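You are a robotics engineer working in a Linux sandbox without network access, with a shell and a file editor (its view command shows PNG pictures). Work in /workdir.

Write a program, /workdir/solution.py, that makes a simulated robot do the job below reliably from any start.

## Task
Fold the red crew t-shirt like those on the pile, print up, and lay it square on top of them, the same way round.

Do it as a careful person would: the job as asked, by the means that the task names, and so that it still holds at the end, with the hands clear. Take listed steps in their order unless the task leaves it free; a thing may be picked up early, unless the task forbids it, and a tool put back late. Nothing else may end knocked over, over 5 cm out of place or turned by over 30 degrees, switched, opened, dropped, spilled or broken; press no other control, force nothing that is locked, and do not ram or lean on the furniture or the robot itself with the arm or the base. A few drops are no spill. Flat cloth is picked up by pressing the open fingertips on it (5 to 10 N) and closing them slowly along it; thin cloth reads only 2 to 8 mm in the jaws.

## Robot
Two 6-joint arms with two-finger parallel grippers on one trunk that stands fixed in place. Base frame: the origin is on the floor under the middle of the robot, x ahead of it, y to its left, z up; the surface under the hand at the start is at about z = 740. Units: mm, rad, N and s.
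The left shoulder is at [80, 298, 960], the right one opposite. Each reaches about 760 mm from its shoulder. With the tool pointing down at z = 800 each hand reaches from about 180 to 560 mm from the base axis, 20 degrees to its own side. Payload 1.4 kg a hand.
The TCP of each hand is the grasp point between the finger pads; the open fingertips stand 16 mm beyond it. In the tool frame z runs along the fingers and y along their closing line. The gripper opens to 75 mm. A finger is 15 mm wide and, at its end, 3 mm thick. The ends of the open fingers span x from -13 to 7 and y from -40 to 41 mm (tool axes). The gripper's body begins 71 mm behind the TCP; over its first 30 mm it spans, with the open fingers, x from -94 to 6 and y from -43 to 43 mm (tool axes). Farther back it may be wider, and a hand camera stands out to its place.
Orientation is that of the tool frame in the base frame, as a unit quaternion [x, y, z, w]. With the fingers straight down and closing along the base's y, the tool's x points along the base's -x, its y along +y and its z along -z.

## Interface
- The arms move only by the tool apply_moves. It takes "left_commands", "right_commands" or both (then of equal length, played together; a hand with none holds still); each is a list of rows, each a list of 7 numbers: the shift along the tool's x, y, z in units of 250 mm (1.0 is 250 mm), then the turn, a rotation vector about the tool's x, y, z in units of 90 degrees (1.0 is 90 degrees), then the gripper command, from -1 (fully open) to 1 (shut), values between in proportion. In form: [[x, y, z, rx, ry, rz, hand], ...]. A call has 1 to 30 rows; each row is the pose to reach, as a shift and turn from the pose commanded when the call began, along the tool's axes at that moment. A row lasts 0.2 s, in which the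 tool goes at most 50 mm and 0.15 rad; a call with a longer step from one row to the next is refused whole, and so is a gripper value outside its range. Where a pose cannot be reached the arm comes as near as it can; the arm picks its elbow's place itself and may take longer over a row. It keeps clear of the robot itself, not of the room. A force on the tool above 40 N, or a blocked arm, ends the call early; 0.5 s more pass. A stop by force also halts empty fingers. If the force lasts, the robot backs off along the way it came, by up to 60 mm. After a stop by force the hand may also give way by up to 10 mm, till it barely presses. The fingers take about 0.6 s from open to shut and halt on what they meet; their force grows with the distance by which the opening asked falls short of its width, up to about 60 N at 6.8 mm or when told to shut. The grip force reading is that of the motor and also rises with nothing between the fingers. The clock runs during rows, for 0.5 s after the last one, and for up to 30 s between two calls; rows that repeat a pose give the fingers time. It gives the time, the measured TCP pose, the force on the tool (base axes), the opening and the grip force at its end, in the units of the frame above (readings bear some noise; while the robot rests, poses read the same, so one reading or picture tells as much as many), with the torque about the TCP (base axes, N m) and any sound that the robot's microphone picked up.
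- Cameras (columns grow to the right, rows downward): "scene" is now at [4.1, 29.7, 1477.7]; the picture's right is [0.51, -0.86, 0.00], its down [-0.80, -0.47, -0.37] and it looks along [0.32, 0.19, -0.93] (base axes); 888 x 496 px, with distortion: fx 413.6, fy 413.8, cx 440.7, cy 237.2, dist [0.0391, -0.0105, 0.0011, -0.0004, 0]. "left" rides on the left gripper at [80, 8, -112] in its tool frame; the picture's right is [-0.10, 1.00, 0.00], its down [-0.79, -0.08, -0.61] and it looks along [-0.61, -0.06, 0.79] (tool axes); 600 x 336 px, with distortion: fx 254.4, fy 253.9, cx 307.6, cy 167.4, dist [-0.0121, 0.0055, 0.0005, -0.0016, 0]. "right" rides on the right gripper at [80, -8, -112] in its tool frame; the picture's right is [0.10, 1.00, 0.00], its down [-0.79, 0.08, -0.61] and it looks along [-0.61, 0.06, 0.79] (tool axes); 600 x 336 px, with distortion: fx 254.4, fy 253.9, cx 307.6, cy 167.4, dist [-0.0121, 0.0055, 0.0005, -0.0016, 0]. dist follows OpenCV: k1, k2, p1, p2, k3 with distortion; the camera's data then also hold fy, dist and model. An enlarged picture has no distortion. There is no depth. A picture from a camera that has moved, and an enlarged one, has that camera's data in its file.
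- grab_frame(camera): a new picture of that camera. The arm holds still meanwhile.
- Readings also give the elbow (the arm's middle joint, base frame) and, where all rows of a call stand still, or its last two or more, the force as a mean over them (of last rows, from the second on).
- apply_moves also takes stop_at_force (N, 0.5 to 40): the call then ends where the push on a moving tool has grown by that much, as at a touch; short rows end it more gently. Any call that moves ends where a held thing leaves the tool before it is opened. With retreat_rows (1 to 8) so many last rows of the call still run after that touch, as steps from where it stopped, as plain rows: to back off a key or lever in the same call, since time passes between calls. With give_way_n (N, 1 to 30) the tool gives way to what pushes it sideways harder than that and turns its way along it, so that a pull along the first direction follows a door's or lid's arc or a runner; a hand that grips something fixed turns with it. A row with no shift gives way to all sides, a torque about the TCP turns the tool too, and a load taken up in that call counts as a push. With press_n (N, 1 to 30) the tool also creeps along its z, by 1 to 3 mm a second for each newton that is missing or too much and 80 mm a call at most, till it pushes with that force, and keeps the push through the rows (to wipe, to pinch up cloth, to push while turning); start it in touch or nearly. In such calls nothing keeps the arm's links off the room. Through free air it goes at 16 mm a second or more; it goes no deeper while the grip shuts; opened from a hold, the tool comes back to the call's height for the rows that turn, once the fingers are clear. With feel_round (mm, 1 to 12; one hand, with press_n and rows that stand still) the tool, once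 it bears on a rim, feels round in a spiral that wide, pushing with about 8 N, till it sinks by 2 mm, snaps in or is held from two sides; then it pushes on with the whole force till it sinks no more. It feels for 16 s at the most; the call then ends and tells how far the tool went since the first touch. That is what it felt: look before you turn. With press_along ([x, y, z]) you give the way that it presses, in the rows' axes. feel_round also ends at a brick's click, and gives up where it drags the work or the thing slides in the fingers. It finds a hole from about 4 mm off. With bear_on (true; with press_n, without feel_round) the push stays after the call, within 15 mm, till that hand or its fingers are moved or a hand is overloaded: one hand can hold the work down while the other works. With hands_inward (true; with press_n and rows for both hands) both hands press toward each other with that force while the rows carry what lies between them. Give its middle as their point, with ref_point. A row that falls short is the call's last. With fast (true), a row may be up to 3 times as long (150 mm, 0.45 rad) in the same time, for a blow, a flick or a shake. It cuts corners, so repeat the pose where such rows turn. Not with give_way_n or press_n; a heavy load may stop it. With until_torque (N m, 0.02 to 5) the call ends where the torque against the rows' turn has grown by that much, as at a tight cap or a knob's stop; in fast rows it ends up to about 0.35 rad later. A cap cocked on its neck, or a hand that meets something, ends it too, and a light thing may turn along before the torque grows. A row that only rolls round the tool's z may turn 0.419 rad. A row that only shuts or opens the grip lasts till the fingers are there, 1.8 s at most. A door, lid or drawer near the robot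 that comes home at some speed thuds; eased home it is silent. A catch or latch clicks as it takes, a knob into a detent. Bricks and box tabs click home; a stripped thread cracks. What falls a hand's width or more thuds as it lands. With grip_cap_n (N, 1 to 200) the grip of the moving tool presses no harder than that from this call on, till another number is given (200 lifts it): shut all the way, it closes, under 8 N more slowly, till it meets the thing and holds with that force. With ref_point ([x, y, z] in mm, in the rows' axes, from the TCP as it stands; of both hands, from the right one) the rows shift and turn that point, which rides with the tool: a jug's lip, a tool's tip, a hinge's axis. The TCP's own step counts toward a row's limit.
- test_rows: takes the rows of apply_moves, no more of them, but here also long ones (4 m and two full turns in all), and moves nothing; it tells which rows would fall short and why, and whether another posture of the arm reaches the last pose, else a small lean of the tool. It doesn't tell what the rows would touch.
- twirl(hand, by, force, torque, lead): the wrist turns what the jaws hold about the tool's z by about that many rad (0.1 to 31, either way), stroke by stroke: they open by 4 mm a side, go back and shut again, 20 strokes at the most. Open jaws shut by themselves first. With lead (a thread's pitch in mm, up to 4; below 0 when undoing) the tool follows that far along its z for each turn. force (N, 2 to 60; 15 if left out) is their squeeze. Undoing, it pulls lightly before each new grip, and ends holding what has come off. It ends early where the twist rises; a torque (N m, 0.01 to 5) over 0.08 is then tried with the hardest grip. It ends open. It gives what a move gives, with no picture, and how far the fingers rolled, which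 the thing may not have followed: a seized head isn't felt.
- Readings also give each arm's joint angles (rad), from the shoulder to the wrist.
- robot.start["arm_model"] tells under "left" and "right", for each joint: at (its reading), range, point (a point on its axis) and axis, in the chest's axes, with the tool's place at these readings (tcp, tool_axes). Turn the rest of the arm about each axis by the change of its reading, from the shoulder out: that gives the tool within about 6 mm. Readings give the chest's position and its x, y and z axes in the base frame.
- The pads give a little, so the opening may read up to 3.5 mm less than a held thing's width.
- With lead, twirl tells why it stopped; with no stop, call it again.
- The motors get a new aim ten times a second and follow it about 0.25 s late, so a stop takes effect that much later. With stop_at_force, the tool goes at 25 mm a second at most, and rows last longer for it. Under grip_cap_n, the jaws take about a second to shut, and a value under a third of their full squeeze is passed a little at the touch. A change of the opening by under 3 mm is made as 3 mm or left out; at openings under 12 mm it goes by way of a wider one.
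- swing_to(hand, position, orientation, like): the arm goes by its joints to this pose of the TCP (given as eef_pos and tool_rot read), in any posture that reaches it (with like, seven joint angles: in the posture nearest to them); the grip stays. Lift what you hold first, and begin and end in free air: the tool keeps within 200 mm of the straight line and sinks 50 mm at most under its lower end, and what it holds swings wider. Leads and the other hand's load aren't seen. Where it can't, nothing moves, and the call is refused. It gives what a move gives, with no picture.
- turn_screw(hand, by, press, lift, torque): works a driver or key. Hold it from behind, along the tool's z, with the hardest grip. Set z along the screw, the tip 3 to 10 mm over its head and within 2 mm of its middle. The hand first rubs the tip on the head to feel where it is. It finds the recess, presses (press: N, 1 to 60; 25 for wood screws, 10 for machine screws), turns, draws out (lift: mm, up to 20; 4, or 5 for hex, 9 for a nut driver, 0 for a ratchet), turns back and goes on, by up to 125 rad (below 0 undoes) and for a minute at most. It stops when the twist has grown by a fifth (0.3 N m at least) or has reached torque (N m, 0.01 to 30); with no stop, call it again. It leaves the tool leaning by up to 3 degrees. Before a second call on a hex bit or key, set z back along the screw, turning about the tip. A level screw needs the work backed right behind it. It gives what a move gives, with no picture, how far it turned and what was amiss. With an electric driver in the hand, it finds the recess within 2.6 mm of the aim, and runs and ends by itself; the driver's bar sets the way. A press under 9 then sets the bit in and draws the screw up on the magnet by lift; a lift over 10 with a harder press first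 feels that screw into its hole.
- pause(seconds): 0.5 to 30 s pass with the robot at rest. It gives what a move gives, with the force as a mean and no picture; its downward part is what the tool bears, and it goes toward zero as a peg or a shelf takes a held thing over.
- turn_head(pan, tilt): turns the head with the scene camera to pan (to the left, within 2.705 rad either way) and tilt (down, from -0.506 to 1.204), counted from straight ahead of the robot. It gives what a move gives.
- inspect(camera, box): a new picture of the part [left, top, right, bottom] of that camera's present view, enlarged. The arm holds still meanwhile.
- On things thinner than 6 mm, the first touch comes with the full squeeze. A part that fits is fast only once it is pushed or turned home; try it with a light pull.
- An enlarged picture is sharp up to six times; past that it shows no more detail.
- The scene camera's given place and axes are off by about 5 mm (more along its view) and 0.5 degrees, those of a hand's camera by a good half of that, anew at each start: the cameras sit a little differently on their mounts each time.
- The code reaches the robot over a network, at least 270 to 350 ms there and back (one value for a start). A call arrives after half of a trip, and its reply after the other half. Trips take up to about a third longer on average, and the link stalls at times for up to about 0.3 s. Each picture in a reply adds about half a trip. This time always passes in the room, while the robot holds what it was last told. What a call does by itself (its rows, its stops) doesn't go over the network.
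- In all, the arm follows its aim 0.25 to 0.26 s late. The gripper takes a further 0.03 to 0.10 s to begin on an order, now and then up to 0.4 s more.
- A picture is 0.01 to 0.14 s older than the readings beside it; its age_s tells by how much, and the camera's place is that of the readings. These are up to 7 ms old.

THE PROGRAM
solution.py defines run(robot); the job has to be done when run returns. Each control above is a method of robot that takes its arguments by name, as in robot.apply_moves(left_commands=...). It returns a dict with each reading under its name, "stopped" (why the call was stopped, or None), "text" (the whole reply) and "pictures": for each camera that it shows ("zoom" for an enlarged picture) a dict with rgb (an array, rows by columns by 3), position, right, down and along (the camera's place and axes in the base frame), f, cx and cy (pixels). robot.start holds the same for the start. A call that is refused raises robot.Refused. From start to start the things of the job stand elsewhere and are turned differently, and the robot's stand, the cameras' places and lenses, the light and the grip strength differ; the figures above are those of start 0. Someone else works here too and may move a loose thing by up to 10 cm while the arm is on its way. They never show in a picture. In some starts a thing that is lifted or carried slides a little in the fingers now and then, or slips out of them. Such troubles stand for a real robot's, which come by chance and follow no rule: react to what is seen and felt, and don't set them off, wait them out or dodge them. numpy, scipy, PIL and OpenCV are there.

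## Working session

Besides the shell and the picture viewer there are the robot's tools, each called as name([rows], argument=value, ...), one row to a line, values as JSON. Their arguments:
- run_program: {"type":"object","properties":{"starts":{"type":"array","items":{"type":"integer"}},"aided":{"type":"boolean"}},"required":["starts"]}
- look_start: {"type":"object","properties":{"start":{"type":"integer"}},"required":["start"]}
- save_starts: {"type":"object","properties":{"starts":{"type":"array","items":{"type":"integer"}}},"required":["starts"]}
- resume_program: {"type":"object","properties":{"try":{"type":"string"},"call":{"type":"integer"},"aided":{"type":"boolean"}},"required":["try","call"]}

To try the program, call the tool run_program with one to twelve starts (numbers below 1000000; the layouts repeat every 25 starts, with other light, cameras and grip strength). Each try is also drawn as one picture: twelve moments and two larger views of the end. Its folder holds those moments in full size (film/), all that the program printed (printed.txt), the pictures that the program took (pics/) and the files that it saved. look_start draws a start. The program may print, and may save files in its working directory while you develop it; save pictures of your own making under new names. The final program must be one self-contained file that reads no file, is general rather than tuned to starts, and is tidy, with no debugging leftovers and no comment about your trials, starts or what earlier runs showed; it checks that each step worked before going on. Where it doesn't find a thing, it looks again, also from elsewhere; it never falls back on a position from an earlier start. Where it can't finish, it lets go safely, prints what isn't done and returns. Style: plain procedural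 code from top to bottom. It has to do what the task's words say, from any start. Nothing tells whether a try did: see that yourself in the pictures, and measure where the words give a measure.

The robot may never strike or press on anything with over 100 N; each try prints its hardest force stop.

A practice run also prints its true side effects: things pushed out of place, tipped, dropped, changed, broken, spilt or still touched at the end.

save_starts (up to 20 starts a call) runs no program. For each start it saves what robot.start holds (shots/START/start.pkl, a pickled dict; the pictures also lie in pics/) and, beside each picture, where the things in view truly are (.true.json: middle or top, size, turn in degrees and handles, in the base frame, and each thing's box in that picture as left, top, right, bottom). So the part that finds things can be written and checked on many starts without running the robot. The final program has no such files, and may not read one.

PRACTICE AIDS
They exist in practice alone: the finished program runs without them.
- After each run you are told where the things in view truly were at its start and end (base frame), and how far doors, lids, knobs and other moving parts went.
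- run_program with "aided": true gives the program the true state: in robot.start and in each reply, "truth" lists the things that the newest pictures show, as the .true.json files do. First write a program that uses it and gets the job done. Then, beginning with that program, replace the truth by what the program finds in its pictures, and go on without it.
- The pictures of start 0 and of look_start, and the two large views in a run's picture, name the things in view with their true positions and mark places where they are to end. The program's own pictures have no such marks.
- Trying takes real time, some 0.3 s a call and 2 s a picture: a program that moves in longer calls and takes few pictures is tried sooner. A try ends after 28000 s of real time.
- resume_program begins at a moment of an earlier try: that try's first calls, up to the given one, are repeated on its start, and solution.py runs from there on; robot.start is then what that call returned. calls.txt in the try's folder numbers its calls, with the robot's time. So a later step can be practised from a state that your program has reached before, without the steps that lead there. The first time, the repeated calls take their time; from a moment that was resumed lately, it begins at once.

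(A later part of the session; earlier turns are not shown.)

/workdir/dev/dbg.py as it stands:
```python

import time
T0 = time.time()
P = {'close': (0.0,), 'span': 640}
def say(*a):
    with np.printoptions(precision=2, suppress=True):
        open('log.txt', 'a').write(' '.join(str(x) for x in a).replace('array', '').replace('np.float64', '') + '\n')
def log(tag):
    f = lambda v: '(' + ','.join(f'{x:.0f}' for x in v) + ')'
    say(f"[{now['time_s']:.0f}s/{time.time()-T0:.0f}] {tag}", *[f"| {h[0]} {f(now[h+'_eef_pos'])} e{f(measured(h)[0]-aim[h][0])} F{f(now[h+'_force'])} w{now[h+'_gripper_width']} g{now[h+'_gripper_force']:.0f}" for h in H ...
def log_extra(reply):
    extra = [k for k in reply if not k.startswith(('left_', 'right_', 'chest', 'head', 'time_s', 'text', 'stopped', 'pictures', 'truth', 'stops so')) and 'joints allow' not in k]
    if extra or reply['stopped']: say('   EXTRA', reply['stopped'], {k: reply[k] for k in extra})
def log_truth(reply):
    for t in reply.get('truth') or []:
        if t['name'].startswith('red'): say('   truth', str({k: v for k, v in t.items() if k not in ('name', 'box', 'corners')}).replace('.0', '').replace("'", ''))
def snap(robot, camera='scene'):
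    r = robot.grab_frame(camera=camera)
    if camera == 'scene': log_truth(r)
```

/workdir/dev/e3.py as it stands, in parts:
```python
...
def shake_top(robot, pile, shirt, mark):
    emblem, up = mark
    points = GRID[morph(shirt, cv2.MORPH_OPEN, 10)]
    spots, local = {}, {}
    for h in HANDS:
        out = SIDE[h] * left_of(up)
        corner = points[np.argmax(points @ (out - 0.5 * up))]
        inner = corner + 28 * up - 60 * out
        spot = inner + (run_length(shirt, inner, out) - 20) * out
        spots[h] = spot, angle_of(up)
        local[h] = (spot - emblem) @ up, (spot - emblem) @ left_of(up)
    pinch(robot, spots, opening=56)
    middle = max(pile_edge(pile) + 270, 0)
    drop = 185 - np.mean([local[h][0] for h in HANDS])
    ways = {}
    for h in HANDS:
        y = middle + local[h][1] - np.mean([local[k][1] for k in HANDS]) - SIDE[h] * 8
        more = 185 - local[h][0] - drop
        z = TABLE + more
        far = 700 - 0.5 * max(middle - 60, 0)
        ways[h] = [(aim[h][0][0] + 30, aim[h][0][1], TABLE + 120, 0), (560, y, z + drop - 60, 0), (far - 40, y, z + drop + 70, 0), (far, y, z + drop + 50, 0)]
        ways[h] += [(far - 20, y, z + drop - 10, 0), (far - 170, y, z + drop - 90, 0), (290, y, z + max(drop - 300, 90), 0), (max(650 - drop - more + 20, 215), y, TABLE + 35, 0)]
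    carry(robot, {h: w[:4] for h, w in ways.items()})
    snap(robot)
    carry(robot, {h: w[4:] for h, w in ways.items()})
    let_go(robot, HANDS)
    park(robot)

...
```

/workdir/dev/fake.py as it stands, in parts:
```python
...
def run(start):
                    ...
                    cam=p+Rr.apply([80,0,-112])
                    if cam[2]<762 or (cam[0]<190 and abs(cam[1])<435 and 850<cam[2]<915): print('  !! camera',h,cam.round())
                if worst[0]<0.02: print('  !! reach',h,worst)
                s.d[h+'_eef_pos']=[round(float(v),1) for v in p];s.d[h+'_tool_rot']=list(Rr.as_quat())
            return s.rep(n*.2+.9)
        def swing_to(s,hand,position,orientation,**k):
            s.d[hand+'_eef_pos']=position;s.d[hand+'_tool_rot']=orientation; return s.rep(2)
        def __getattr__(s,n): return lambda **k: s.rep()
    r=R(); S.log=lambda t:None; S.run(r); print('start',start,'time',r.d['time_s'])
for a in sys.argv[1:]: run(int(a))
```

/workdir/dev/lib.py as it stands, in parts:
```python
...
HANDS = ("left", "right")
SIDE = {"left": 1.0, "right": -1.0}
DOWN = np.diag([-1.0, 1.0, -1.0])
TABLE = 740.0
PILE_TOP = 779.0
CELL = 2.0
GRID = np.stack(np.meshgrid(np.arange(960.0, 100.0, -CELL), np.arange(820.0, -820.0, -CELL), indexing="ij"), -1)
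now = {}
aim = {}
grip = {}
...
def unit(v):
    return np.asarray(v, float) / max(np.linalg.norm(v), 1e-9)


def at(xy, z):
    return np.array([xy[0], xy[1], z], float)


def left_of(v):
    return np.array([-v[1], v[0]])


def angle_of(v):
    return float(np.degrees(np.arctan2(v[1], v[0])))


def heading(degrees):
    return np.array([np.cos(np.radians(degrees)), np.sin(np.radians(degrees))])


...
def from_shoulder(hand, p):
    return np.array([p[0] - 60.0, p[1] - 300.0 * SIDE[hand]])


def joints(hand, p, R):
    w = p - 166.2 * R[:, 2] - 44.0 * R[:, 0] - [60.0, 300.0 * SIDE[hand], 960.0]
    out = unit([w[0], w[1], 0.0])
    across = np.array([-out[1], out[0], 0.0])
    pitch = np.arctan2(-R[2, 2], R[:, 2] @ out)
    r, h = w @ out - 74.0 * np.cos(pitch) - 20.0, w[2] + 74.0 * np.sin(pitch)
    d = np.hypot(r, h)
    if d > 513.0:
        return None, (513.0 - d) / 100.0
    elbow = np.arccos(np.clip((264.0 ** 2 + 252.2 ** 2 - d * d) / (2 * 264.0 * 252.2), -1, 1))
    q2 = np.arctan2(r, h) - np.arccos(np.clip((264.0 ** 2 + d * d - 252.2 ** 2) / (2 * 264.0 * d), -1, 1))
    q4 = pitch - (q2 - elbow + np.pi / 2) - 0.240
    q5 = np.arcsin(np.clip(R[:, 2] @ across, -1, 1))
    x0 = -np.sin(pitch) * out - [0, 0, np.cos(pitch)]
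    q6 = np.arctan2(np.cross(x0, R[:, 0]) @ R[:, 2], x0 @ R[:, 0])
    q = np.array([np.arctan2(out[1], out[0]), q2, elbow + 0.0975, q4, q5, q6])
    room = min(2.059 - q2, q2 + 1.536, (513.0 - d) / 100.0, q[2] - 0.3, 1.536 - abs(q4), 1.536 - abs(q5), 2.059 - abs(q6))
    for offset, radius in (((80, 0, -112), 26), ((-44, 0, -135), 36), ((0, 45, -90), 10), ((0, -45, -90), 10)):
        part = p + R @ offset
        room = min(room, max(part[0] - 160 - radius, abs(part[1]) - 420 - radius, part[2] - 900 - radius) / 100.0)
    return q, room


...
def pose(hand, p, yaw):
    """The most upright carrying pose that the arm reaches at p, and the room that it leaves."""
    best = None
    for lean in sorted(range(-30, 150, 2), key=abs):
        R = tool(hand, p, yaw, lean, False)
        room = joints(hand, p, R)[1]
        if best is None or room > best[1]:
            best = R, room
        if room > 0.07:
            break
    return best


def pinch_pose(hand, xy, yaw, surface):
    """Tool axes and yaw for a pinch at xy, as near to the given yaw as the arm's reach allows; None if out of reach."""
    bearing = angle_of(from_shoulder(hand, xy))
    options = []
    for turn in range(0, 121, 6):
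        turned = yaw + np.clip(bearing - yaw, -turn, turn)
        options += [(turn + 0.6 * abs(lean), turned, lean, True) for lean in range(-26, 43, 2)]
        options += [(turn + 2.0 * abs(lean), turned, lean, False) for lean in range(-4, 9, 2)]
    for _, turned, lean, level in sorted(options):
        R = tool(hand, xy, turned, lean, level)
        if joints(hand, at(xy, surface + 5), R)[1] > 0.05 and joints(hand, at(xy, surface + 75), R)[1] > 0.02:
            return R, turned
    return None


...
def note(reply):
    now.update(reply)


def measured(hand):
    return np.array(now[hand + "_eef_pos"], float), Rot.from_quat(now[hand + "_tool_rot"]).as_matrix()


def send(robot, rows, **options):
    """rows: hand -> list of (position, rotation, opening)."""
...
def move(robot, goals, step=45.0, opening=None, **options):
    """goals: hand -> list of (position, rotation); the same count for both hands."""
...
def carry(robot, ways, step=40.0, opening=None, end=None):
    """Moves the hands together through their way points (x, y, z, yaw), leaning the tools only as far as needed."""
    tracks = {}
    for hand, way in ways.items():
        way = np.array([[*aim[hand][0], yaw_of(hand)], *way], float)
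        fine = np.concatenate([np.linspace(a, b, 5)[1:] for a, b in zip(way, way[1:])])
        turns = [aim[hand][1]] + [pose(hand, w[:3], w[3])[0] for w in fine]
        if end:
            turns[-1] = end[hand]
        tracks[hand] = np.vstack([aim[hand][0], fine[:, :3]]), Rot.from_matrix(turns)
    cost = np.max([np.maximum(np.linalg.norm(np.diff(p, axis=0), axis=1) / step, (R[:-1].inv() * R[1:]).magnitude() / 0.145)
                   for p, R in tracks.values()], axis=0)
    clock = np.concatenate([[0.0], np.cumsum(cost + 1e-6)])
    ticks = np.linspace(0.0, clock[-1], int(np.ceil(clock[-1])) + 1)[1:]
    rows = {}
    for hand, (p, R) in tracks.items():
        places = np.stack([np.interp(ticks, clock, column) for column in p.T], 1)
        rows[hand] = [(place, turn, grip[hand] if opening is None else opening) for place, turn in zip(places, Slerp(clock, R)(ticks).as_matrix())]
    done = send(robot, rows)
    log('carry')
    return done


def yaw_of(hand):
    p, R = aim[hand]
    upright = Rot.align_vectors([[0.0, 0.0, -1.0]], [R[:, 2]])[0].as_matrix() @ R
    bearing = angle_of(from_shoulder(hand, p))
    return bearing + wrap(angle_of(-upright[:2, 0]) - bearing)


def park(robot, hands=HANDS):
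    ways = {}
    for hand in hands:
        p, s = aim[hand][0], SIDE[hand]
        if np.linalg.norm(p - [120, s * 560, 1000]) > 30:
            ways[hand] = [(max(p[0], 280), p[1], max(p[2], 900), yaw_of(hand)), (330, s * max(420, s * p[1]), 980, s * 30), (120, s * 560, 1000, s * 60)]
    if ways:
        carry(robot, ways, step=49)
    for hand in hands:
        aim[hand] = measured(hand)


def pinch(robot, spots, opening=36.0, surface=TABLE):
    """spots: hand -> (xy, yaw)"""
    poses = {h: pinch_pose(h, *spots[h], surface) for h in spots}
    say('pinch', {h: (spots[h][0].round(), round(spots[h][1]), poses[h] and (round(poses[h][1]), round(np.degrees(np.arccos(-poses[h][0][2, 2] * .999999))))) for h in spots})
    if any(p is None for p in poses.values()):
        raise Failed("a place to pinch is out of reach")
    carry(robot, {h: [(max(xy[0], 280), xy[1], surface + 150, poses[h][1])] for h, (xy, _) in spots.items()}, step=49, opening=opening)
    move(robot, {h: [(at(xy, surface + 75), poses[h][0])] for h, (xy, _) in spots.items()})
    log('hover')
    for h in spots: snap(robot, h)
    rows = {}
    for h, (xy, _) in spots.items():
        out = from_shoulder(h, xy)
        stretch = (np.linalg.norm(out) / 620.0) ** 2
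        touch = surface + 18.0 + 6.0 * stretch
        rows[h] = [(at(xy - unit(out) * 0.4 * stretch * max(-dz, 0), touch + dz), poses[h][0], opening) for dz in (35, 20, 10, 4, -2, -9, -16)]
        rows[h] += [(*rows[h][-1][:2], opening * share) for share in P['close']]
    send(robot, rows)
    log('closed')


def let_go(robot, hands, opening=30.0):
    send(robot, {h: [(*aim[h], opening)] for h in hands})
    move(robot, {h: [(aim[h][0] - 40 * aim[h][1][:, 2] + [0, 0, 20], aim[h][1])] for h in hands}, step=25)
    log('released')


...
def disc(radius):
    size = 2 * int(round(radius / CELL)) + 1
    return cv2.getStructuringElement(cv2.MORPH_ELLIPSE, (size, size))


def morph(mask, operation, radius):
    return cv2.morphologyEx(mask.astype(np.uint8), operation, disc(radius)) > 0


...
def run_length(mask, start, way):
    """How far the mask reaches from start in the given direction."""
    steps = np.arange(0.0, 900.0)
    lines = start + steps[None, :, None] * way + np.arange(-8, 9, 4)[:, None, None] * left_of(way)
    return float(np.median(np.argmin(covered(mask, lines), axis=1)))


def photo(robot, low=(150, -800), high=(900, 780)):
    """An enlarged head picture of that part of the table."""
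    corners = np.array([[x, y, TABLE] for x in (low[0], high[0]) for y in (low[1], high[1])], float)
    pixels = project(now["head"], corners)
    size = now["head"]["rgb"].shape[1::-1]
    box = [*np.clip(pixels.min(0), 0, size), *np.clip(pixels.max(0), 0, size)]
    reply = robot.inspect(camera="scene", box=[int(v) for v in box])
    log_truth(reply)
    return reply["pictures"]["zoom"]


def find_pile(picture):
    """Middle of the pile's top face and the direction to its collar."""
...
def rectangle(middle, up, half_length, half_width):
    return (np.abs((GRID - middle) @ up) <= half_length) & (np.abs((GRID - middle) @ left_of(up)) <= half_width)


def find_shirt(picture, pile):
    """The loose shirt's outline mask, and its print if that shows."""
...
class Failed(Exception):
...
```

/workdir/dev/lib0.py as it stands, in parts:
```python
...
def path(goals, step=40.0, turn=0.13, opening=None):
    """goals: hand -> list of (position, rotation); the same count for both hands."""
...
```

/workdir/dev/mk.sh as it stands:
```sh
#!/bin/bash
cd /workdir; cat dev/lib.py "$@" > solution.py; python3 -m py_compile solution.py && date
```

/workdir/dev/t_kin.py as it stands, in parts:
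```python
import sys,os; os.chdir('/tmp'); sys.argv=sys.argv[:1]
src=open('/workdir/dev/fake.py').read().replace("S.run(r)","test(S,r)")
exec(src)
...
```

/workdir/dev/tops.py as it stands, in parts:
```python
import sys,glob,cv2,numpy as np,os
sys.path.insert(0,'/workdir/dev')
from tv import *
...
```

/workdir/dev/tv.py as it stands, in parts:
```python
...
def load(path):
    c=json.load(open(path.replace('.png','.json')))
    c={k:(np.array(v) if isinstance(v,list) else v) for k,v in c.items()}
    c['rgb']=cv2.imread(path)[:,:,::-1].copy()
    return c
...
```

```bash
cd /workdir; cp dev/lib.py dev/lib3.py; python3 - <<'E'
s=open('dev/lib.py').read()
a=s.index('def pinch(robot'); b=s.index('def let_go')
new='''def pressed(hand, p, R, force):
    """The pose to command so that the soft joints press the fingertips down at (p, R) with that force."""
    q = joints(hand, p, R)[0]
    out = at(heading(np.degrees(q[0])), 0.0)
    shoulder = np.array([60.0, 300.0 * SIDE[hand], 960.0]) + 20.0 * out
    elbow = shoulder + 264.0 * (np.sin(q[1]) * out + [0.0, 0.0, np.cos(q[1])])
    tip = p + R @ TIP
    for pivot, stiffness in ((p - 166.0 * R[:, 2], 25e3), (elbow, 90e3), (shoulder, 90e3)):
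        turn = Rot.from_rotvec(np.cross(tip - pivot, [0.0, 0.0, -force]) / stiffness).as_matrix()
        p, R = pivot + turn @ (p - pivot), turn @ R
    return p, R


def holds(hand):
    return now[hand + "_gripper_width"] > 0.7


def pinch(robot, spots, opening=42.0, surface=TABLE):
    """spots: hand -> (xy, yaw, the way into the cloth)"""
    for attempt in range(4):
        places = {h: xy + 6.0 * attempt * inward for h, (xy, _, inward) in spots.items()}
        poses = {h: pinch_pose(h, places[h], spots[h][1], surface) for h in spots}
        say('pinch', {h: (places[h].round(), round(spots[h][1]), poses[h] and (round(poses[h][1]), round(np.degrees(np.arccos(-poses[h][0][2, 2] * .999999))))) for h in spots})
        if any(p is None for p in poses.values()):
            raise Failed("a place to pinch is out of reach")
        touch = {h: at(xy, surface + 3.0 + 6.0 * (np.linalg.norm(from_shoulder(h, xy)) / 620.0) ** 2) - poses[h][0] @ TIP for h, xy in places.items()}
        width = opening + 6.0 * attempt
        if attempt == 0:
            carry(robot, {h: [(max(touch[h][0], 280), touch[h][1], surface + 150, poses[h][1])] for h in spots}, step=49, opening=width)
        move(robot, {h: [(touch[h] + [0, 0, 55], poses[h][0])] for h in spots}, opening=width)
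        log('hover')
        for h in spots: snap(robot, h)
        rows = {}
        for h in spots:
            R = poses[h][0]
            rows[h] = [(touch[h] + [0, 0, dz], R, width) for dz in (32, 17, 8, 2)]
            rows[h] += [(*pressed(h, touch[h], R, force), width) for force in (2.0, 4.5, 7.0, 9.0 + attempt)]
            rows[h] += [(*rows[h][-1][:2], width * share) for share in (0.5, 0.0)]
        send(robot, rows)
        log('closed')
        move(robot, {h: [(touch[h] + [0, 0, 14], poses[h][0])] for h in spots}, step=20)
        log('raised')
        spots = {h: spots[h] for h in spots if not holds(h)}
        if not spots:
            return
    raise Failed("the fingers do not get hold of the cloth")


'''
s=s[:a]+new+s[b:]
s=s.replace('TABLE = 740.0','TIP = np.array([-3.0, 0.0, 16.0])\nTABLE = 740.0')
s=s.replace('''        if joints(hand, at(xy, surface + 5), R)[1] > 0.05 and joints(hand, at(xy, surface + 75), R)[1] > 0.02:''','''        p = at(xy, surface + 5) - R @ TIP
        if joints(hand, p, R)[1] > 0.05 and joints(hand, p + [0, 0, 58], R)[1] > 0.02:''')
open('dev/lib.py','w').write(s)
E
cat > dev/e4.py <<'E'

HALF = 138.0
COLLAR = np.array([(0, 20), (30, 19), (55, 14), (76, 4), (94, 18), (115, 28), (140, 38), (165, 48), (190, 59)], float)

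def pile_edge(pile):
    return max((pile[0] + a * 190 * pile[1] + 150 * left_of(pile[1]))[1] for a in (-1, 1))

def outline(mask):
    contour = max(cv2.findContours(mask.astype(np.uint8), cv2.RETR_EXTERNAL, cv2.CHAIN_APPROX_NONE)[0], key=len)[:, 0]
    return GRID[contour[:, 1], contour[:, 0]]

def hem_corners(shirt, emblem, up):
    edge = outline(shirt)
    share = cv2.filter2D(shirt.astype(np.float32), -1, disc(40) / disc(40).sum())
    cells = np.round((GRID[0, 0] - edge) / CELL).astype(int)
    sharp = edge[share[cells[:, 0], cells[:, 1]] < 0.37]
    corners = {}
    for h in HANDS:
        out = SIDE[h] * left_of(up)
        side = sharp[(sharp - emblem) @ out > 20]
        tip = side[np.argmax(side @ (0.15 * out - up))]
        near = side[np.linalg.norm(side - tip, axis=1) < 35]
        cells = np.round((GRID[0, 0] - near) / CELL).astype(int)
        tip = near[np.argmin(share[cells[:, 0], cells[:, 1]])]
        cloth = GRID[shirt & (np.linalg.norm(GRID - tip, axis=-1) < 40)]
        corners[h] = tip, unit(cloth.mean(0) - tip), len(cloth) * CELL ** 2 / (np.pi * 1600)
    return corners

def find_collar(shirt, down):
    """The point between the neck's tips, the way from there to the hem, and the misfit of the shoulder line."""
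    depth = np.abs(ndimage.distance_transform_edt(shirt) - ndimage.distance_transform_edt(~shirt)) * CELL
    points = GRID[shirt]
    start = np.percentile(points @ down, 0.3) * down + np.median(points @ left_of(down)) * left_of(down)
    shifts = start + np.array([a * down + b * left_of(down) for a in range(-50, 31, 2) for b in range(-70, 71, 2)])
    line = np.vstack([COLLAR, COLLAR[1:] * [-1, 1]])
    best = None
    for turn in range(-20, 21):
        way = heading(angle_of(down) + turn)
        cells = (GRID[0, 0] - (shifts[:, None] + line[:, :1] * left_of(way) + line[:, 1:] * way)) / CELL
        misfit = np.minimum(ndimage.map_coordinates(depth, np.moveaxis(cells, -1, 0), order=1, cval=30.0), 20.0).mean(1)
        if best is None or misfit.min() < best[2]:
            best = shifts[misfit.argmin()], way, misfit.min()
    say('collar', best)
    return best

def lay_face_down(robot, pile, shirt, mark):
    emblem, up = mark
    corners = hem_corners(shirt, emblem, up)
    say('corners', corners)
    spots = {}
    for h, (tip, inward, share) in corners.items():
        if inward @ up > 0.88:
            spots[h] = tip + 20 * inward, angle_of(inward), inward
        else:
            along = heading(angle_of(inward) + SIDE[h] * 45)
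            spots[h] = tip + 2 * along - 18 * SIDE[h] * left_of(along), angle_of(along) - SIDE[h] * 90, inward
    pinch(robot, spots, opening=46)
    middle = max(pile_edge(pile) + 300, 0)
    way = [(430, 222, 1150), (400, 225, 1450), (270, 225, 1450)]
    if P['v'] == 0:
        way += [(215, 225, 1430), (240, 225, 1385), (330, 225, 1290), (560, 225, 1100), (770, 215, 900), (770, 150, 860), (750, 75, 830), (745, 65, 790)]
    elif P['v'] == 1:
        way += [(235, 225, 1430), (265, 225, 1385), (370, 225, 1300), (640, 225, 1110), (740, 225, 1010), (700, 225, 975), (610, 225, 910), (620, 225, 865), (760, 225, 785)]
    else:
        way += [(235, 225, 1430), (265, 225, 1385), (370, 225, 1300), (640, 225, 1110), (790, 225, 940), (780, 225, 880), (660, 225, 790)]
    ways = {}
    for h in HANDS:
        p = aim[h][0]
        yaw = yaw_of(h)
        ways[h] = [(max(p[0] + 20, 290), p[1], TABLE + 130, yaw)] + [(*within_reach(h, x, middle + SIDE[h] * s, z), yaw) for x, s, z in way]
    carry(robot, {h: w[:4] for h, w in ways.items()})
    snap(robot)
    carry(robot, {h: w[4:9] for h, w in ways.items()})
    snap(robot)
    carry(robot, {h: w[9:] for h, w in ways.items()}, step=30)
    snap(robot)
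    let_go(robot, HANDS)
    park(robot)

def within_reach(hand, x, y, z):
    most = np.interp(z, [780, 880], [700, 745])
    return min(x, 60 + np.sqrt(most ** 2 - (y - 300 * SIDE[hand]) ** 2)), y, z

def fold_in(robot, shirt, neck, down, stations):
    spots, reach = {}, {}
    for h, station in stations.items():
        out = SIDE[h] * left_of(down)
        reach[h] = run_length(shirt, neck + station * down, out)
        if reach[h] > HALF + 22:
            spots[h] = neck + station * down + (reach[h] - 10) * out, angle_of(down), -out
    say('fold_in', stations, reach)
    if not spots:
        return
    pinch(robot, spots)
    for h in spots:
        out = SIDE[h] * left_of(down)
        radius = reach[h] - 18 - HALF
        p, R = aim[h]
        travel = 2 * radius + 14
        move(robot, {h: [(p - at(out, 0) * travel * a + [0, 0, max(radius * b - 10, 8)], R) for a, b in ((0.1, 0.45), (0.3, 0.8), (0.5, 0.9), (0.7, 0.8), (0.9, 0.45), (1.0, 0.0))]}, step=35)
        log('folded')
        let_go(robot, [h], 24)
        park(robot, [h])

def take_shoulders(robot, shirt, neck, down):
    spots = {}
    for h in HANDS:
        out = SIDE[h] * left_of(down)
        side = min(run_length(shirt, neck + 75 * down, out), HALF + 10)
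        inner = neck + 100 * down + (side - 24) * out
        top = run_length(shirt, inner, -down)
        say('shoulder', h, side, 100 - top)
        spots[h] = inner - (top - 20) * down, angle_of(down), unit(down - 0.3 * out)
    pinch(robot, spots, opening=40)

def half_fold(robot, pile, shirt, neck, down):
    take_shoulders(robot, shirt, neck, down)
    half = np.linalg.norm(aim['left'][0] - aim['right'][0]) / 2
    middle = (neck + 300 * down)[1]
    def go(way, step=35):
        carry(robot, {h: [(x, middle + SIDE[h] * half, TABLE + z, 0) for x, z in way] for h in HANDS}, step=step)
    x0 = max(aim['left'][0][0], aim['right'][0][0])
    if P['v'] == 0:
        go([(x0 + 30, 120), (x0 + 100, 260), (300, 300), (235, 290)])
        snap(robot)
        go([(330, 320), (480, 240), (600, 120), (660, 35)])
    else:
        if P['v'] == 1:
            go([(x0 + 20, 120), (250, 200), (215, 215)])
            snap(robot)
            go([(270, 190), (350, 130), (420, 40)])
        else:
            go([(x0 + 60, 150), (520, 420), (600, 660)])
            snap(robot)
            go([(630, 630), (600, 570), (420, 420), (215, 270)])
            snap(robot)
            go([(260, 230), (370, 150), (450, 40)])
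        held = {h: measured(h) for h in HANDS}
        let_go(robot, HANDS, 24)
        park(robot)
        shirt = find_shirt(photo(robot), pile)[0]
        fold_hem(robot, shirt, middle)
        photo(robot)
        pinch(robot, {h: (held[h][0][:2] - [8, 0], 0, np.array([-1.0, 0])) for h in HANDS}, opening=40, surface=TABLE + 18)
        go([(400, 130), (330, 260), (340, 310)])
        snap(robot)
        go([(480, 240), (600, 120), (660, 35)])
    snap(robot)
    let_go(robot, HANDS, 24)
    park(robot)

def fold_hem(robot, shirt, middle):
    points = GRID[morph(shirt, cv2.MORPH_OPEN, 6)]
    spots = {}
    for h in HANDS:
        corner = points[np.argmax(points @ [1.0, SIDE[h]])]
        spots[h] = corner - [24, SIDE[h] * 12], 0, unit([-1.0, -SIDE[h]])
    pinch(robot, spots)
    ways = {}
    for h in HANDS:
        x, y = aim[h][0][:2]
        far = 700 if P['v'] == 1 else x
        ways[h] = [((x + far) / 2, y, TABLE + 70, 0), (far, y - SIDE[h] * 25, TABLE + 75, 0), (far, middle + SIDE[h] * 135, TABLE + 100, 0), (far, middle + SIDE[h] * 55, TABLE + 45, 0)]
    carry(robot, ways, step=30)
    let_go(robot, HANDS, 24)
    park(robot)

def onto_pile(robot, pile, shirt, mark):
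    up = mark[1] if mark else np.array([1.0, 0.0])
    centre = GRID[shirt].mean(0)
    way = unit(pile[0] - centre)
    turn = angle_of(pile[1]) - angle_of(up)
    pull = heading(angle_of(way) - turn)
    edge = centre + run_length(shirt, centre, pull) * pull
    spot = edge + 14 * left_of(up)
    say('drag', centre, way, turn, spot)
    pinch(robot, {'right': (spot, angle_of(up), left_of(up))}, opening=60)
    end = pile[0] + np.linalg.norm(spot - centre) * heading(angle_of(spot - centre) + turn)
    yaw = yaw_of('right')
    carry(robot, {'right': [(*(spot + 0.05 * (end - spot)), TABLE + P['high'], yaw), (*(spot + 0.5 * (end - spot)), TABLE + P['high'], yaw + turn / 2)]}, step=25)
    photo(robot)
    carry(robot, {'right': [(*(spot + 0.85 * (end - spot)), PILE_TOP + 50, yaw + turn), (*end, PILE_TOP + 28, yaw + turn)]}, step=25)
    let_go(robot, ['right'], 40)
    park(robot)

def run(robot):
    note(robot.start)
    for h in HANDS:
        aim[h], grip[h] = measured(h), 75.0
    v = int(round(robot.start['pictures']['scene']['f'] * 10))
    P['v'] = v % 3
    P['high'] = (100, 130)[v % 2]
    say(P)
    park(robot)
    robot.turn_head(pan=0.0, tilt=1.0)
    now['head'] = robot.grab_frame(camera='scene')['pictures']['scene']
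    try:
        picture = photo(robot)
        pile = find_pile(picture)
        lay_face_down(robot, pile, *find_shirt(picture, pile))
        shirt = find_shirt(photo(robot), pile)[0]
        neck, down, _ = find_collar(shirt, np.array([1.0, 0.0]))
        fold_in(robot, shirt, neck, down, {h: 180 for h in HANDS})
        shirt = find_shirt(photo(robot), pile)[0]
        fold_in(robot, shirt, neck, down, {h: min(410, 620 - neck[0]) for h in HANDS})
        shirt = find_shirt(photo(robot), pile)[0]
        half_fold(robot, pile, shirt, neck, down)
        onto_pile(robot, pile, *find_shirt(photo(robot), pile))
        photo(robot)
    except Exception as e:
        import traceback; say(traceback.format_exc()); print(repr(e))
E
dev/mk.sh dev/dbg.py dev/e4.py
cat > dev/t4.py <<'E'
import sys,os,glob,pickle; sys.path.insert(0,'/workdir/dev'); os.chdir('/tmp'); sys.argv=sys.argv[:1]
src=open('/workdir/dev/fake.py').read().replace("S.run(r)","test(S,r)")
exec(src)
from tv import load
def test(S,r):
    S.say=print; S.log_extra=lambda r:None; S.holds=lambda h:True
    S.note(r.start)
    for h in S.HANDS: S.aim[h],S.grip[h]=S.measured(h),75.
    pic=load(glob.glob(f'/workdir/runs/006_start{N}/pics/00[45]_zoom.png')[0]); pic.setdefault('f',pic.get('fx'))
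    pile=S.find_pile(pic); S.P['v']=V; S.P['high']=100
    S.photo=lambda r:pic
    S.park(r); e=S.pile_edge(pile); X=np.array([1.,0]); m=max(e+300,0)
    S.lay_face_down(r,pile,*S.find_shirt(pic,pile))
    nx=200 if V==0 else 270
    neck=np.array([nx,m])
    S.fold_in(r,S.rectangle(neck+330*X,X,330,300),neck,X,{h:180 for h in S.HANDS})
    S.fold_in(r,S.rectangle(neck+330*X,X,330,200),neck,X,{h:min(410,620-nx) for h in S.HANDS})
    S.find_shirt=lambda *a:(S.rectangle(np.array([420,m]),X,200,230),None)
    S.half_fold(r,pile,S.rectangle(neck+350*X,X,320,140),neck,X)
    S.onto_pile(r,pile,S.rectangle(np.array([500,m]),X,180,140),None)
for N,V in ((8,0),(4,0),(4,1),(4,2),(8,1),(3,2),(13,0)):
    print('=====',N,V)
    try: run(N)
    except Exception as e: print('EXC',repr(e))
print({s:int(round(pickle.load(open(f'/workdir/shots/{s}/start.pkl','rb'))['pictures']['scene']['f']*10))%3 for s in range(20)})
E
python3 dev/t4.py 2>&1 | sed 's/array//g;s/np.float64//g' | cut -c1-230
```

```text
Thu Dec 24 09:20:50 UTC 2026
===== 8 0
pile ((7.215940208548264), ([ 470.82356032, -516.90091802]), ([ 0.99395545, -0.10978416]), (138.60869565217394), (168.5), ([ 0.99647209, -0.08392477]))
corners {'left': (([196.,  84.]), ([0.98250392, 0.1862419 ]), 0.3175141114683312), 'right': (([ 300., -290.]), ([0.58012597, 0.81452677]), 0.35252819894854814)}
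pinch {'left': (([216.,  88.]), 11, (11, 24)), 'right': (([ 299., -272.]), 100, (100, 0))}
fold_in {'left': 180, 'right': 180} {'left': 302.0, 'right': 302.0}
pinch {'left': (([380., 292.]), 0, (0, 0)), 'right': (([ 380., -292.]), 0, (0, 0))}
fold_in {'left': 410, 'right': 410} {'left': 202.0, 'right': 202.0}
pinch {'left': (([610., 192.]), 0, (0, 18)), 'right': (([ 610., -192.]), 0, (0, 18))}
  !! reach left ((-0.23866343762693304), ([602.,  86., 784.]), None)
  !! reach left ((-0.23866343762693304), ([602.,  86., 784.]), None)
  !! reach left ((-0.2304352323553269), ([590.,  86., 842.]), None)
  !! reach right ((-0.23866343762693304), ([602., -86., 784.]), None)
  !! reach right ((-0.23866343762693304), ([602., -86., 784.]), None)
  !! reach right ((-0.2304352323553269), ([590., -86., 842.]), None)
shoulder left 142.0 29.0
shoulder right 142.0 29.0
pinch {'left': (([249., 118.]), 0, (0, 12)), 'right': (([ 249., -118.]), 0, (0, 12))}
drag [500.   0.] [-0.05635523 -0.99841078] -6.30287351727144 [ 507.61050389 -127.79591049]
pinch {'right': (([ 508., -128.]), 0, (0, 0))}
  !! reach right ((0.015250514979034051), ([ 458., -639.,  866.]), ([-0.65893008,  1.14358103,  2.96820744,  1.27791223, -0.00978449,
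       -0.54995147]))
start 8 time 143.49999999999994
===== 4 0
pile ((6.755284304209833), ([ 432.31277915, -353.97538592]), ([ 1.00000000e+00, -2.50952719e-05]), (135.7826086956522), (165.0), ([0.99982427, 0.0187463 ]))
corners {'left': (([198., 272.]), ([0.88681988, 0.46211525]), 0.2665845296789247), 'right': (([278., -92.]), ([0.68623347, 0.72738135]), 0.34059157821665603)}
pinch {'left': (([216., 281.]), 28, (28, 24)), 'right': (([279., -74.]), 92, (92, 0))}
  !! reach left ((-0.8630664850740866), ([ 224.,  321., 1433.]), ([ 2.09883357, -0.44612762,  2.05270291, -1.92396657, -1.09038009,
       -2.92206649]))
fold_in {'left': 180, 'right': 180} {'left': 301.0, 'right': 300.0}
pinch {'left': (([380., 387.]), 0, (0, 0)), 'right': (([ 380., -194.]), 0, (0, 0))}
  !! reach right ((-0.15547830493399487), ([377., 108., 783.]), None)
  !! reach right ((-0.15547830493399487), ([377., 108., 783.]), None)
  !! reach right ((-0.26001678215642754), ([377., 108., 843.]), None)
fold_in {'left': 410, 'right': 410} {'left': 201.0, 'right': 200.0}
pinch {'left': (([610., 287.]), 0, (0, 16)), 'right': (([610., -94.]), 0, (0, 26))}
  !! reach left ((-0.03190445446497847), ([603., 183., 784.]), None)
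  !! reach left ((-0.03190445446497847), ([603., 183., 784.]), None)
  !! reach left ((-0.035898760415371954), ([592., 183., 843.]), None)
  !! reach right ((-0.3507720819028236), ([600.,   8., 783.]), None)
  !! reach right ((-0.3507720819028225), ([600.,   8., 783.]), None)
  !! reach right ((-0.32588598951261133), ([594.,   8., 802.]), None)
  !! reach right ((-0.07862480863498718), ([583.,   8., 847.]), None)
shoulder left 141.0 29.0
shoulder right 140.0 29.0
pinch {'left': (([249., 213.]), 0, (0, 12)), 'right': (([249., -20.]), 0, (0, 12))}
drag [500.  97.] [-0.14842819 -0.98892319] -0.0014378531631908907 [478.92672047 -29.42762153]
pinch {'right': (([479., -29.]), 0, (0, 4))}
start 4 time 145.89999999999998
===== 4 1
pile ((6.755284304209833), ([ 432.31277915, -353.97538592]), ([ 1.00000000e+00, -2.50952719e-05]), (135.7826086956522), (165.0), ([0.99982427, 0.0187463 ]))
corners {'left': (([198., 272.]), ([0.88681988, 0.46211525]), 0.2665845296789247), 'right': (([278., -92.]), ([0.68623347, 0.72738135]), 0.34059157821665603)}
pinch {'left': (([216., 281.]), 28, (28, 24)), 'right': (([279., -74.]), 92, (92, 0))}
fold_in {'left': 180, 'right': 180} {'left': 301.0, 'right': 300.0}
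pinch {'left': (([450., 387.]), 0, (0, 0)), 'right': (([ 450., -194.]), 0, (0, 0))}
  !! reach right ((-0.6401236668247009), ([447., 108., 784.]), None)
  !! reach right ((-0.640123666824702), ([447., 108., 784.]), None)
  !! reach right ((-0.7367475768478857), ([447., 108., 844.]), None)
  !! reach right ((-0.4144929859991396), ([447., 108., 849.]), None)
fold_in {'left': 350, 'right': 350} {'left': 201.0, 'right': 200.0}
pinch {'left': (([620., 287.]), 0, (0, 18)), 'right': (([620., -94.]), 0, (0, 28))}
  !! reach left ((-0.040357833978977166), ([612., 183., 784.]), None)
  !! reach left ((-0.040357833978977166), ([612., 183., 784.]), None)
  !! reach left ((-0.029318984543564283), ([600., 183., 842.]), None)
  !! reach right ((-0.35738274534090236), ([610.,   8., 783.]), None)
  !! reach right ((-0.35738274534090236), ([610.,   8., 783.]), None)
  !! reach right ((-0.3278405743024962), ([604.,   8., 802.]), None)
  !! reach right ((-0.10104885389916603), ([591.,   8., 846.]), None)
shoulder left 141.0 28.0
shoulder right 140.0 28.0
pinch {'left': (([318., 213.]), 0, (0, 0)), 'right': (([318., -20.]), 0, (0, 0))}
pinch {'left': (([594., 312.]), 0, (0, 14)), 'right': (([ 594., -118.]), 0, (0, 20))}
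pinch {'left': (([412., 212.]), 0, (0, 0)), 'right': (([412., -20.]), 0, (0, 0))}
drag [500.  97.] [-0.14842819 -0.98892319] -0.0014378531631908907 [478.92672047 -29.42762153]
pinch {'right': (([479., -29.]), 0, (0, 4))}
start 4 time 186.5
===== 4 2
pile ((6.755284304209833), ([ 432.31277915, -353.97538592]), ([ 1.00000000e+00, -2.50952719e-05]), (135.7826086956522), (165.0), ([0.99982427, 0.0187463 ]))
corners {'left': (([198., 272.]), ([0.88681988, 0.46211525]), 0.2665845296789247), 'right': (([278., -92.]), ([0.68623347, 0.72738135]), 0.34059157821665603)}
pinch {'left': (([216., 281.]), 28, (28, 24)), 'right': (([279., -74.]), 92, (92, 0))}
fold_in {'left': 180, 'right': 180} {'left': 301.0, 'right': 300.0}
pinch {'left': (([450., 387.]), 0, (0, 0)), 'right': (([ 450., -194.]), 0, (0, 0))}
  !! reach right ((-0.6401236668247009), ([447., 108., 784.]), None)
  !! reach right ((-0.640123666824702), ([447., 108., 784.]), None)
  !! reach right ((-0.7367475768478857), ([447., 108., 844.]), None)
  !! reach right ((-0.4144929859991396), ([447., 108., 849.]), None)
fold_in {'left': 350, 'right': 350} {'left': 201.0, 'right': 200.0}
pinch {'left': (([620., 287.]), 0, (0, 18)), 'right': (([620., -94.]), 0, (0, 28))}
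  !! reach left ((-0.040357833978977166), ([612., 183., 784.]), None)
  !! reach left ((-0.040357833978977166), ([612., 183., 784.]), None)
  !! reach left ((-0.029318984543564283), ([600., 183., 842.]), None)
  !! reach right ((-0.35738274534090236), ([610.,   8., 783.]), None)
  !! reach right ((-0.35738274534090236), ([610.,   8., 783.]), None)
  !! reach right ((-0.3278405743024962), ([604.,   8., 802.]), None)
  !! reach right ((-0.10104885389916717), ([591.,   8., 846.]), None)
shoulder left 141.0 28.0
shoulder right 140.0 28.0
pinch {'left': (([318., 213.]), 0, (0, 0)), 'right': (([318., -20.]), 0, (0, 0))}
pinch {'left': (([594., 312.]), 0, (0, 14)), 'right': (([ 594., -118.]), 0, (0, 20))}
pinch {'left': (([442., 212.]), 0, (0, 0)), 'right': (([442., -20.]), 0, (0, 0))}
drag [500.  97.] [-0.14842819 -0.98892319] -0.0014378531631908907 [478.92672047 -29.42762153]
pinch {'right': (([479., -29.]), 0, (0, 4))}
start 4 time 193.5
===== 8 1
pile ((7.215940208548264), ([ 470.82356032, -516.90091802]), ([ 0.99395545, -0.10978416]), (138.60869565217394), (168.5), ([ 0.99647209, -0.08392477]))
corners {'left': (([196.,  84.]), ([0.98250392, 0.1862419 ]), 0.3175141114683312), 'right': (([ 300., -290.]), ([0.58012597, 0.81452677]), 0.35252819894854814)}
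pinch {'left': (([216.,  88.]), 11, (11, 24)), 'right': (([ 299., -272.]), 100, (100, 0))}
fold_in {'left': 180, 'right': 180} {'left': 302.0, 'right': 302.0}
pinch {'left': (([450., 292.]), 0, (0, 0)), 'right': (([ 450., -292.]), 0, (0, 0))}
  !! reach left ((-0.0417686151392536), ([447., -14., 783.]), None)
  !! reach left ((-0.0417686151392536), ([447., -14., 783.]), None)
  !! reach left ((-0.14924148041547597), ([447., -14., 843.]), None)
  !! reach right ((-0.0417686151392536), ([447.,  14., 783.]), None)
  !! reach right ((-0.0417686151392536), ([447.,  14., 783.]), None)
  !! reach right ((-0.14924148041547597), ([447.,  14., 843.]), None)
fold_in {'left': 350, 'right': 350} {'left': 202.0, 'right': 202.0}
pinch {'left': (([620., 192.]), 0, (0, 22)), 'right': (([ 620., -192.]), 0, (0, 22))}
  !! reach left ((-0.16214266108715036), ([611.,  86., 784.]), None)
  !! reach left ((-0.16214266108715036), ([611.,  86., 784.]), None)
  !! reach left ((-0.1430020432098661), ([606.,  86., 803.]), None)
  !! reach right ((-0.16214266108715036), ([611., -86., 784.]), None)
  !! reach right ((-0.16214266108715036), ([611., -86., 784.]), None)
  !! reach right ((-0.1430020432098661), ([606., -86., 803.]), None)
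shoulder left 142.0 28.0
shoulder right 142.0 28.0
pinch {'left': (([318., 118.]), 0, (0, 0)), 'right': (([ 318., -118.]), 0, (0, 0))}
pinch {'left': (([594., 216.]), 0, (0, 14)), 'right': (([ 594., -216.]), 0, (0, 14))}
pinch {'left': (([412., 118.]), 0, (0, 0)), 'right': (([ 412., -118.]), 0, (0, 0))}
drag [500.   0.] [-0.05635523 -0.99841078] -6.30287351727144 [ 507.61050389 -127.79591049]
pinch {'right': (([ 508., -128.]), 0, (0, 0))}
  !! reach right ((0.015250514979035188), ([ 458., -639.,  866.]), ([-0.65893008,  1.14358103,  2.96820744,  1.27791223, -0.00978449,
       -0.54995147]))
start 8 time 185.09999999999997
===== 3 2
pile ((8.130154266023315), ([ 375.26877831, -485.91168443]), ([0.95434464, 0.29870774]), (133.6521739130435), (163.5), ([0.95002893, 0.31216188]))
corners {'left': (([210., 124.]), ([0.88009177, 0.47480361]), 0.21963382146681557), 'right': (([ 322., -234.]), ([0.58332124, 0.81224155]), 0.3382042540702776)}
pinch {'left': (([228., 133.]), 28, (28, 18)), 'right': (([ 321., -216.]), 99, (99, 0))}
fold_in {'left': 180, 'right': 180} {'left': 300.0, 'right': 301.0}
pinch {'left': (([450., 304.]), 0, (0, 0)), 'right': (([ 450., -277.]), 0, (0, 0))}
  !! reach left ((-0.0592425251816212), ([447.,   2., 843.]), None)
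  !! reach right ((-0.11875820823713752), ([447.,  27., 783.]), None)
  !! reach right ((-0.11875820823713866), ([447.,  27., 783.]), None)
  !! reach right ((-0.22468605321887594), ([447.,  27., 843.]), None)
fold_in {'left': 350, 'right': 350} {'left': 200.0, 'right': 201.0}
pinch {'left': (([620., 204.]), 0, (0, 20)), 'right': (([ 620., -177.]), 0, (0, 22))}
  !! reach left ((-0.1870074371960584), ([612., 102., 784.]), None)
  !! reach left ((-0.1870074371960584), ([612., 102., 784.]), None)
  !! reach left ((-0.17197817508548155), ([607., 102., 803.]), None)
  !! reach right ((-0.21378737193670758), ([611., -73., 784.]), None)
  !! reach right ((-0.21378737193670758), ([611., -73., 784.]), None)
  !! reach right ((-0.19484138260401893), ([606., -73., 803.]), None)
shoulder left 140.0 28.0
shoulder right 141.0 28.0
pinch {'left': (([318., 130.]), 0, (0, 0)), 'right': (([ 318., -103.]), 0, (0, 0))}
pinch {'left': (([594., 228.]), 0, (0, 14)), 'right': (([ 594., -202.]), 0, (0, 16))}
pinch {'left': (([442., 130.]), 0, (0, 0)), 'right': (([ 442., -102.]), 0, (0, 0))}
drag [500.  13.] [-0.24254167 -0.97014099] 17.38000362434569 [ 413.99260129 -113.81096324]
pinch {'right': (([ 414., -114.]), 0, (0, 0))}
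start 3 time 191.50000000000006
===== 13 0
pile ((5.8952945658181095), ([ 426.8573596 , -398.37412815]), ([ 0.99666796, -0.08156585]), (137.69565217391306), (167.0), ([ 0.99799229, -0.06333554]))
corners {'left': (([288., 310.]), ([0.94753643, 0.31964779]), 0.2793169251262763), 'right': (([280., -62.]), ([0.8203024 , 0.57193004]), 0.33900002878573704)}
pinch {'left': (([305., 304.]), -26, (-26, 0)), 'right': (([285., -45.]), 80, (80, 0))}
  !! reach left ((-0.13268516905919547), ([ 229.,  292., 1404.]), ([-1.68618276, -0.74346378,  1.63645028, -1.29916724,  1.25038635,
        2.19168517]))
fold_in {'left': 180, 'right': 180} {'left': 301.0, 'right': 300.0}
pinch {'left': (([380., 358.]), 0, (0, 0)), 'right': (([ 380., -223.]), 0, (0, 0))}
  !! reach right ((-0.04917368699390636), ([377.,  79., 843.]), None)
fold_in {'left': 410, 'right': 410} {'left': 201.0, 'right': 200.0}
pinch {'left': (([610., 258.]), 0, (0, 16)), 'right': (([ 610., -123.]), 0, (0, 24))}
  !! reach left ((-0.10343015496264002), ([603., 154., 784.]), None)
  !! reach left ((-0.10343015496264002), ([603., 154., 784.]), None)
  !! reach left ((-0.10738549633218326), ([592., 154., 843.]), None)
  !! reach right ((-0.2774507069634592), ([601., -21., 784.]), None)
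  !! reach right ((-0.2774507069634592), ([601., -21., 784.]), None)
  !! reach right ((-0.255897295517035), ([595., -21., 802.]), None)
  !! reach right ((-0.03420457934751539), ([584., -21., 849.]), None)
shoulder left 141.0 29.0
shoulder right 140.0 29.0
pinch {'left': (([249., 184.]), 0, (0, 12)), 'right': (([249., -49.]), 0, (0, 12))}
drag [500.  67.] [-0.15526356 -0.98787308] -4.678576319232312 [489.54209847 -59.61163642]
pinch {'right': (([490., -60.]), 0, (0, 2))}
start 13 time 143.29999999999998
{0: 2, 1: 2, 2: 0, 3: 0, 4: 2, 5: 0, 6: 2, 7: 1, 8: 1, 9: 1, 10: 2, 11: 1, 12: 2, 13: 1, 14: 0, 15: 2, 16: 2, 17: 2, 18: 1, 19: 0}
```

```bash
cd /workdir; python3 - <<'E'
s=open('dev/lib.py').read()
s=s.replace('''1.536 - abs(q5), 2.059 - abs(q6))
''','''1.536 - abs(q5), 2.059 - abs(q6),
               (w[:2] @ unit(from_shoulder(hand, p)) - 45.0) / 100.0)
''')
s=s.replace('''        room = joints(hand, p, R)[1]
        if best''','''        room = joints(hand, p - R @ TIP, R)[1]
        if best''')
s=s.replace('''        way = np.array([[*aim[hand][0], yaw_of(hand)], *way], float)''','''        way = np.array([[*tip_of(hand), yaw_of(hand)], *way], float)''')
s=s.replace('''        tracks[hand] = np.vstack([aim[hand][0], fine[:, :3]]), Rot.from_matrix(turns)''','''        tracks[hand] = np.vstack([way[0, :3], fine[:, :3]]) - np.array(turns) @ TIP, Rot.from_matrix(turns)''')
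s=s.replace('''def yaw_of(hand):''','''def tip_of(hand):
    return aim[hand][0] + aim[hand][1] @ TIP


def yaw_of(hand):''')
s=s.replace('''    move(robot, {h: [(aim[h][0] - 40 * aim[h][1][:, 2] + [0, 0, 20], aim[h][1])] for h in hands}, step=25)''','''    carry(robot, {h: [(*(tip_of(h) - 25 * aim[h][1][:, 2] + [0, 0, 35]), yaw_of(h))] for h in hands}, step=25)''')
s=s.replace('''        p, s = aim[hand][0], SIDE[hand]
        if np.linalg.norm(p - [120, s * 560, 1000]) > 30:
            ways[hand] = [(max(p[0], 280), p[1], max(p[2], 900), yaw_of(hand)), (330, s * max(420, s * p[1]), 980, s * 30), (120, s * 560, 1000, s * 60)]''','''        p, s = tip_of(hand), SIDE[hand]
        if np.linalg.norm(p - [120, s * 560, 984]) > 30:
            ways[hand] = [(np.clip(p[0], 280, 650), p[1], max(p[2], 884), yaw_of(hand)), (330, s * max(420, s * p[1]), 964, s * 30), (120, s * 560, 984, s * 60)]''')
s=s.replace("carry(robot, {h: [(max(touch[h][0], 280), touch[h][1], surface + 150, poses[h][1])]","carry(robot, {h: [(max(places[h][0], 280), places[h][1], surface + 134, poses[h][1])]")
open('dev/lib.py','w').write(s)
s=open('dev/e4.py').read()
a=s.index("    way = [(430, 222, 1150)"); b=s.index("    let_go(robot, HANDS)\n    park(robot)\n\ndef within")
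s=s[:a]+'''    way = [(430, 222, 1150), (440, 225, 1445)]
    if P['v'] == 0:
        way += [(285, 225, 1425), (285, 225, 1370), (330, 225, 1280), (560, 225, 1080), (770, 215, 890), (770, 150, 850), (750, 75, 820), (745, 65, 785)]
    elif P['v'] == 1:
        way += [(285, 225, 1425), (285, 225, 1370), (350, 225, 1290), (620, 225, 1085), (730, 225, 990), (690, 225, 955), (610, 225, 890), (620, 225, 845), (760, 225, 775)]
    else:
        way += [(285, 225, 1425), (285, 225, 1370), (350, 225, 1290), (620, 225, 1085), (790, 225, 920), (780, 225, 860), (670, 225, 775)]
    ways = {}
    for h in HANDS:
        p = tip_of(h)
        yaw = yaw_of(h)
        ways[h] = [(max(p[0] + 20, 290), p[1], TABLE + 115, yaw)] + [(*within_reach(h, x, middle + SIDE[h] * s, z), yaw * 0.8) for x, s, z in way]
    carry(robot, {h: w[:3] for h, w in ways.items()})
    snap(robot)
    carry(robot, {h: w[3:8] for h, w in ways.items()}, step=48)
    snap(robot)
    carry(robot, {h: w[8:] for h, w in ways.items()}, step=30)
    snap(robot)
'''+s[b:]
s=s.replace("most = np.interp(z, [780, 880], [700, 745])","most = np.interp(z, [770, 870], [712, 757])")
a=s.index("        p, R = aim[h]\n        travel"); b=s.index("        log('folded')")
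s=s[:a]+'''        p, yaw = tip_of(h), yaw_of(h)
        travel = 2 * radius + 14
        carry(robot, {h: [(*(p[:2] - out * travel * a), TABLE + max(radius * b + 8, 25), yaw) for a, b in ((0.1, 0.45), (0.3, 0.8), (0.5, 0.9), (0.7, 0.8), (0.9, 0.45), (1.0, 0.0))]}, step=35)
'''+s[b:]
s=s.replace("middle + SIDE[h] * half, TABLE + z, 0)","middle + SIDE[h] * half, TABLE + z - 10, 0)").replace("x, y = aim[h][0][:2]","x, y = tip_of(h)[:2]").replace("TABLE + 45, 0)]","TABLE + 35, 0)]")
s=s.replace("PILE_TOP + 50, yaw + turn), (*end, PILE_TOP + 28","PILE_TOP + 35, yaw + turn), (*end, PILE_TOP + 14").replace("(100, 130)","(85, 115)")
open('dev/e4.py','w').write(s)
E
dev/mk.sh dev/dbg.py dev/e4.py; python3 dev/t4.py 2>&1 | sed 's/array//g;s/np.float64//g' | cut -c1-230 | grep -E "===|!!|EXC|time"
```

```text
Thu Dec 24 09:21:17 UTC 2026
===== 8 0
  !! reach left ((0.0193171465144178), ([243.,  84., 810.]), ([-0.75770323,  0.55017071,  1.59765567,  0.94838133,  0.02985376,
start 8 time 139.69999999999993
===== 4 0
  !! reach left ((-0.03868279188611083), ([ 271.,  319., 1371.]), ([ 0.37141769, -0.72154933,  2.00328229,  0.66544092, -0.27521317,
start 4 time 142.5
===== 4 1
  !! reach left ((-0.041557710599598036), ([ 272.,  319., 1372.]), ([ 0.37327429, -0.80634187,  1.83637441,  0.47101335, -0.27089409,
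start 4 time 184.30000000000004
===== 4 2
  !! reach left ((-0.0414128311817155), ([ 272.,  319., 1372.]), ([ 0.37318021, -0.80786381,  1.83324925,  0.46721036, -0.27064926,
start 4 time 190.70000000000005
===== 8 1
  !! reach left ((0.0193171465144178), ([243.,  84., 810.]), ([-0.75770323,  0.55017071,  1.59765567,  0.94838133,  0.02985376,
start 8 time 181.29999999999998
===== 3 2
start 3 time 187.90000000000003
===== 13 0
  !! reach left ((-0.04664970745956886), ([ 271.,  293., 1371.]), ([-0.35757019, -0.72382672,  2.00011316,  0.66323058,  0.31689005,
start 13 time 140.5
```

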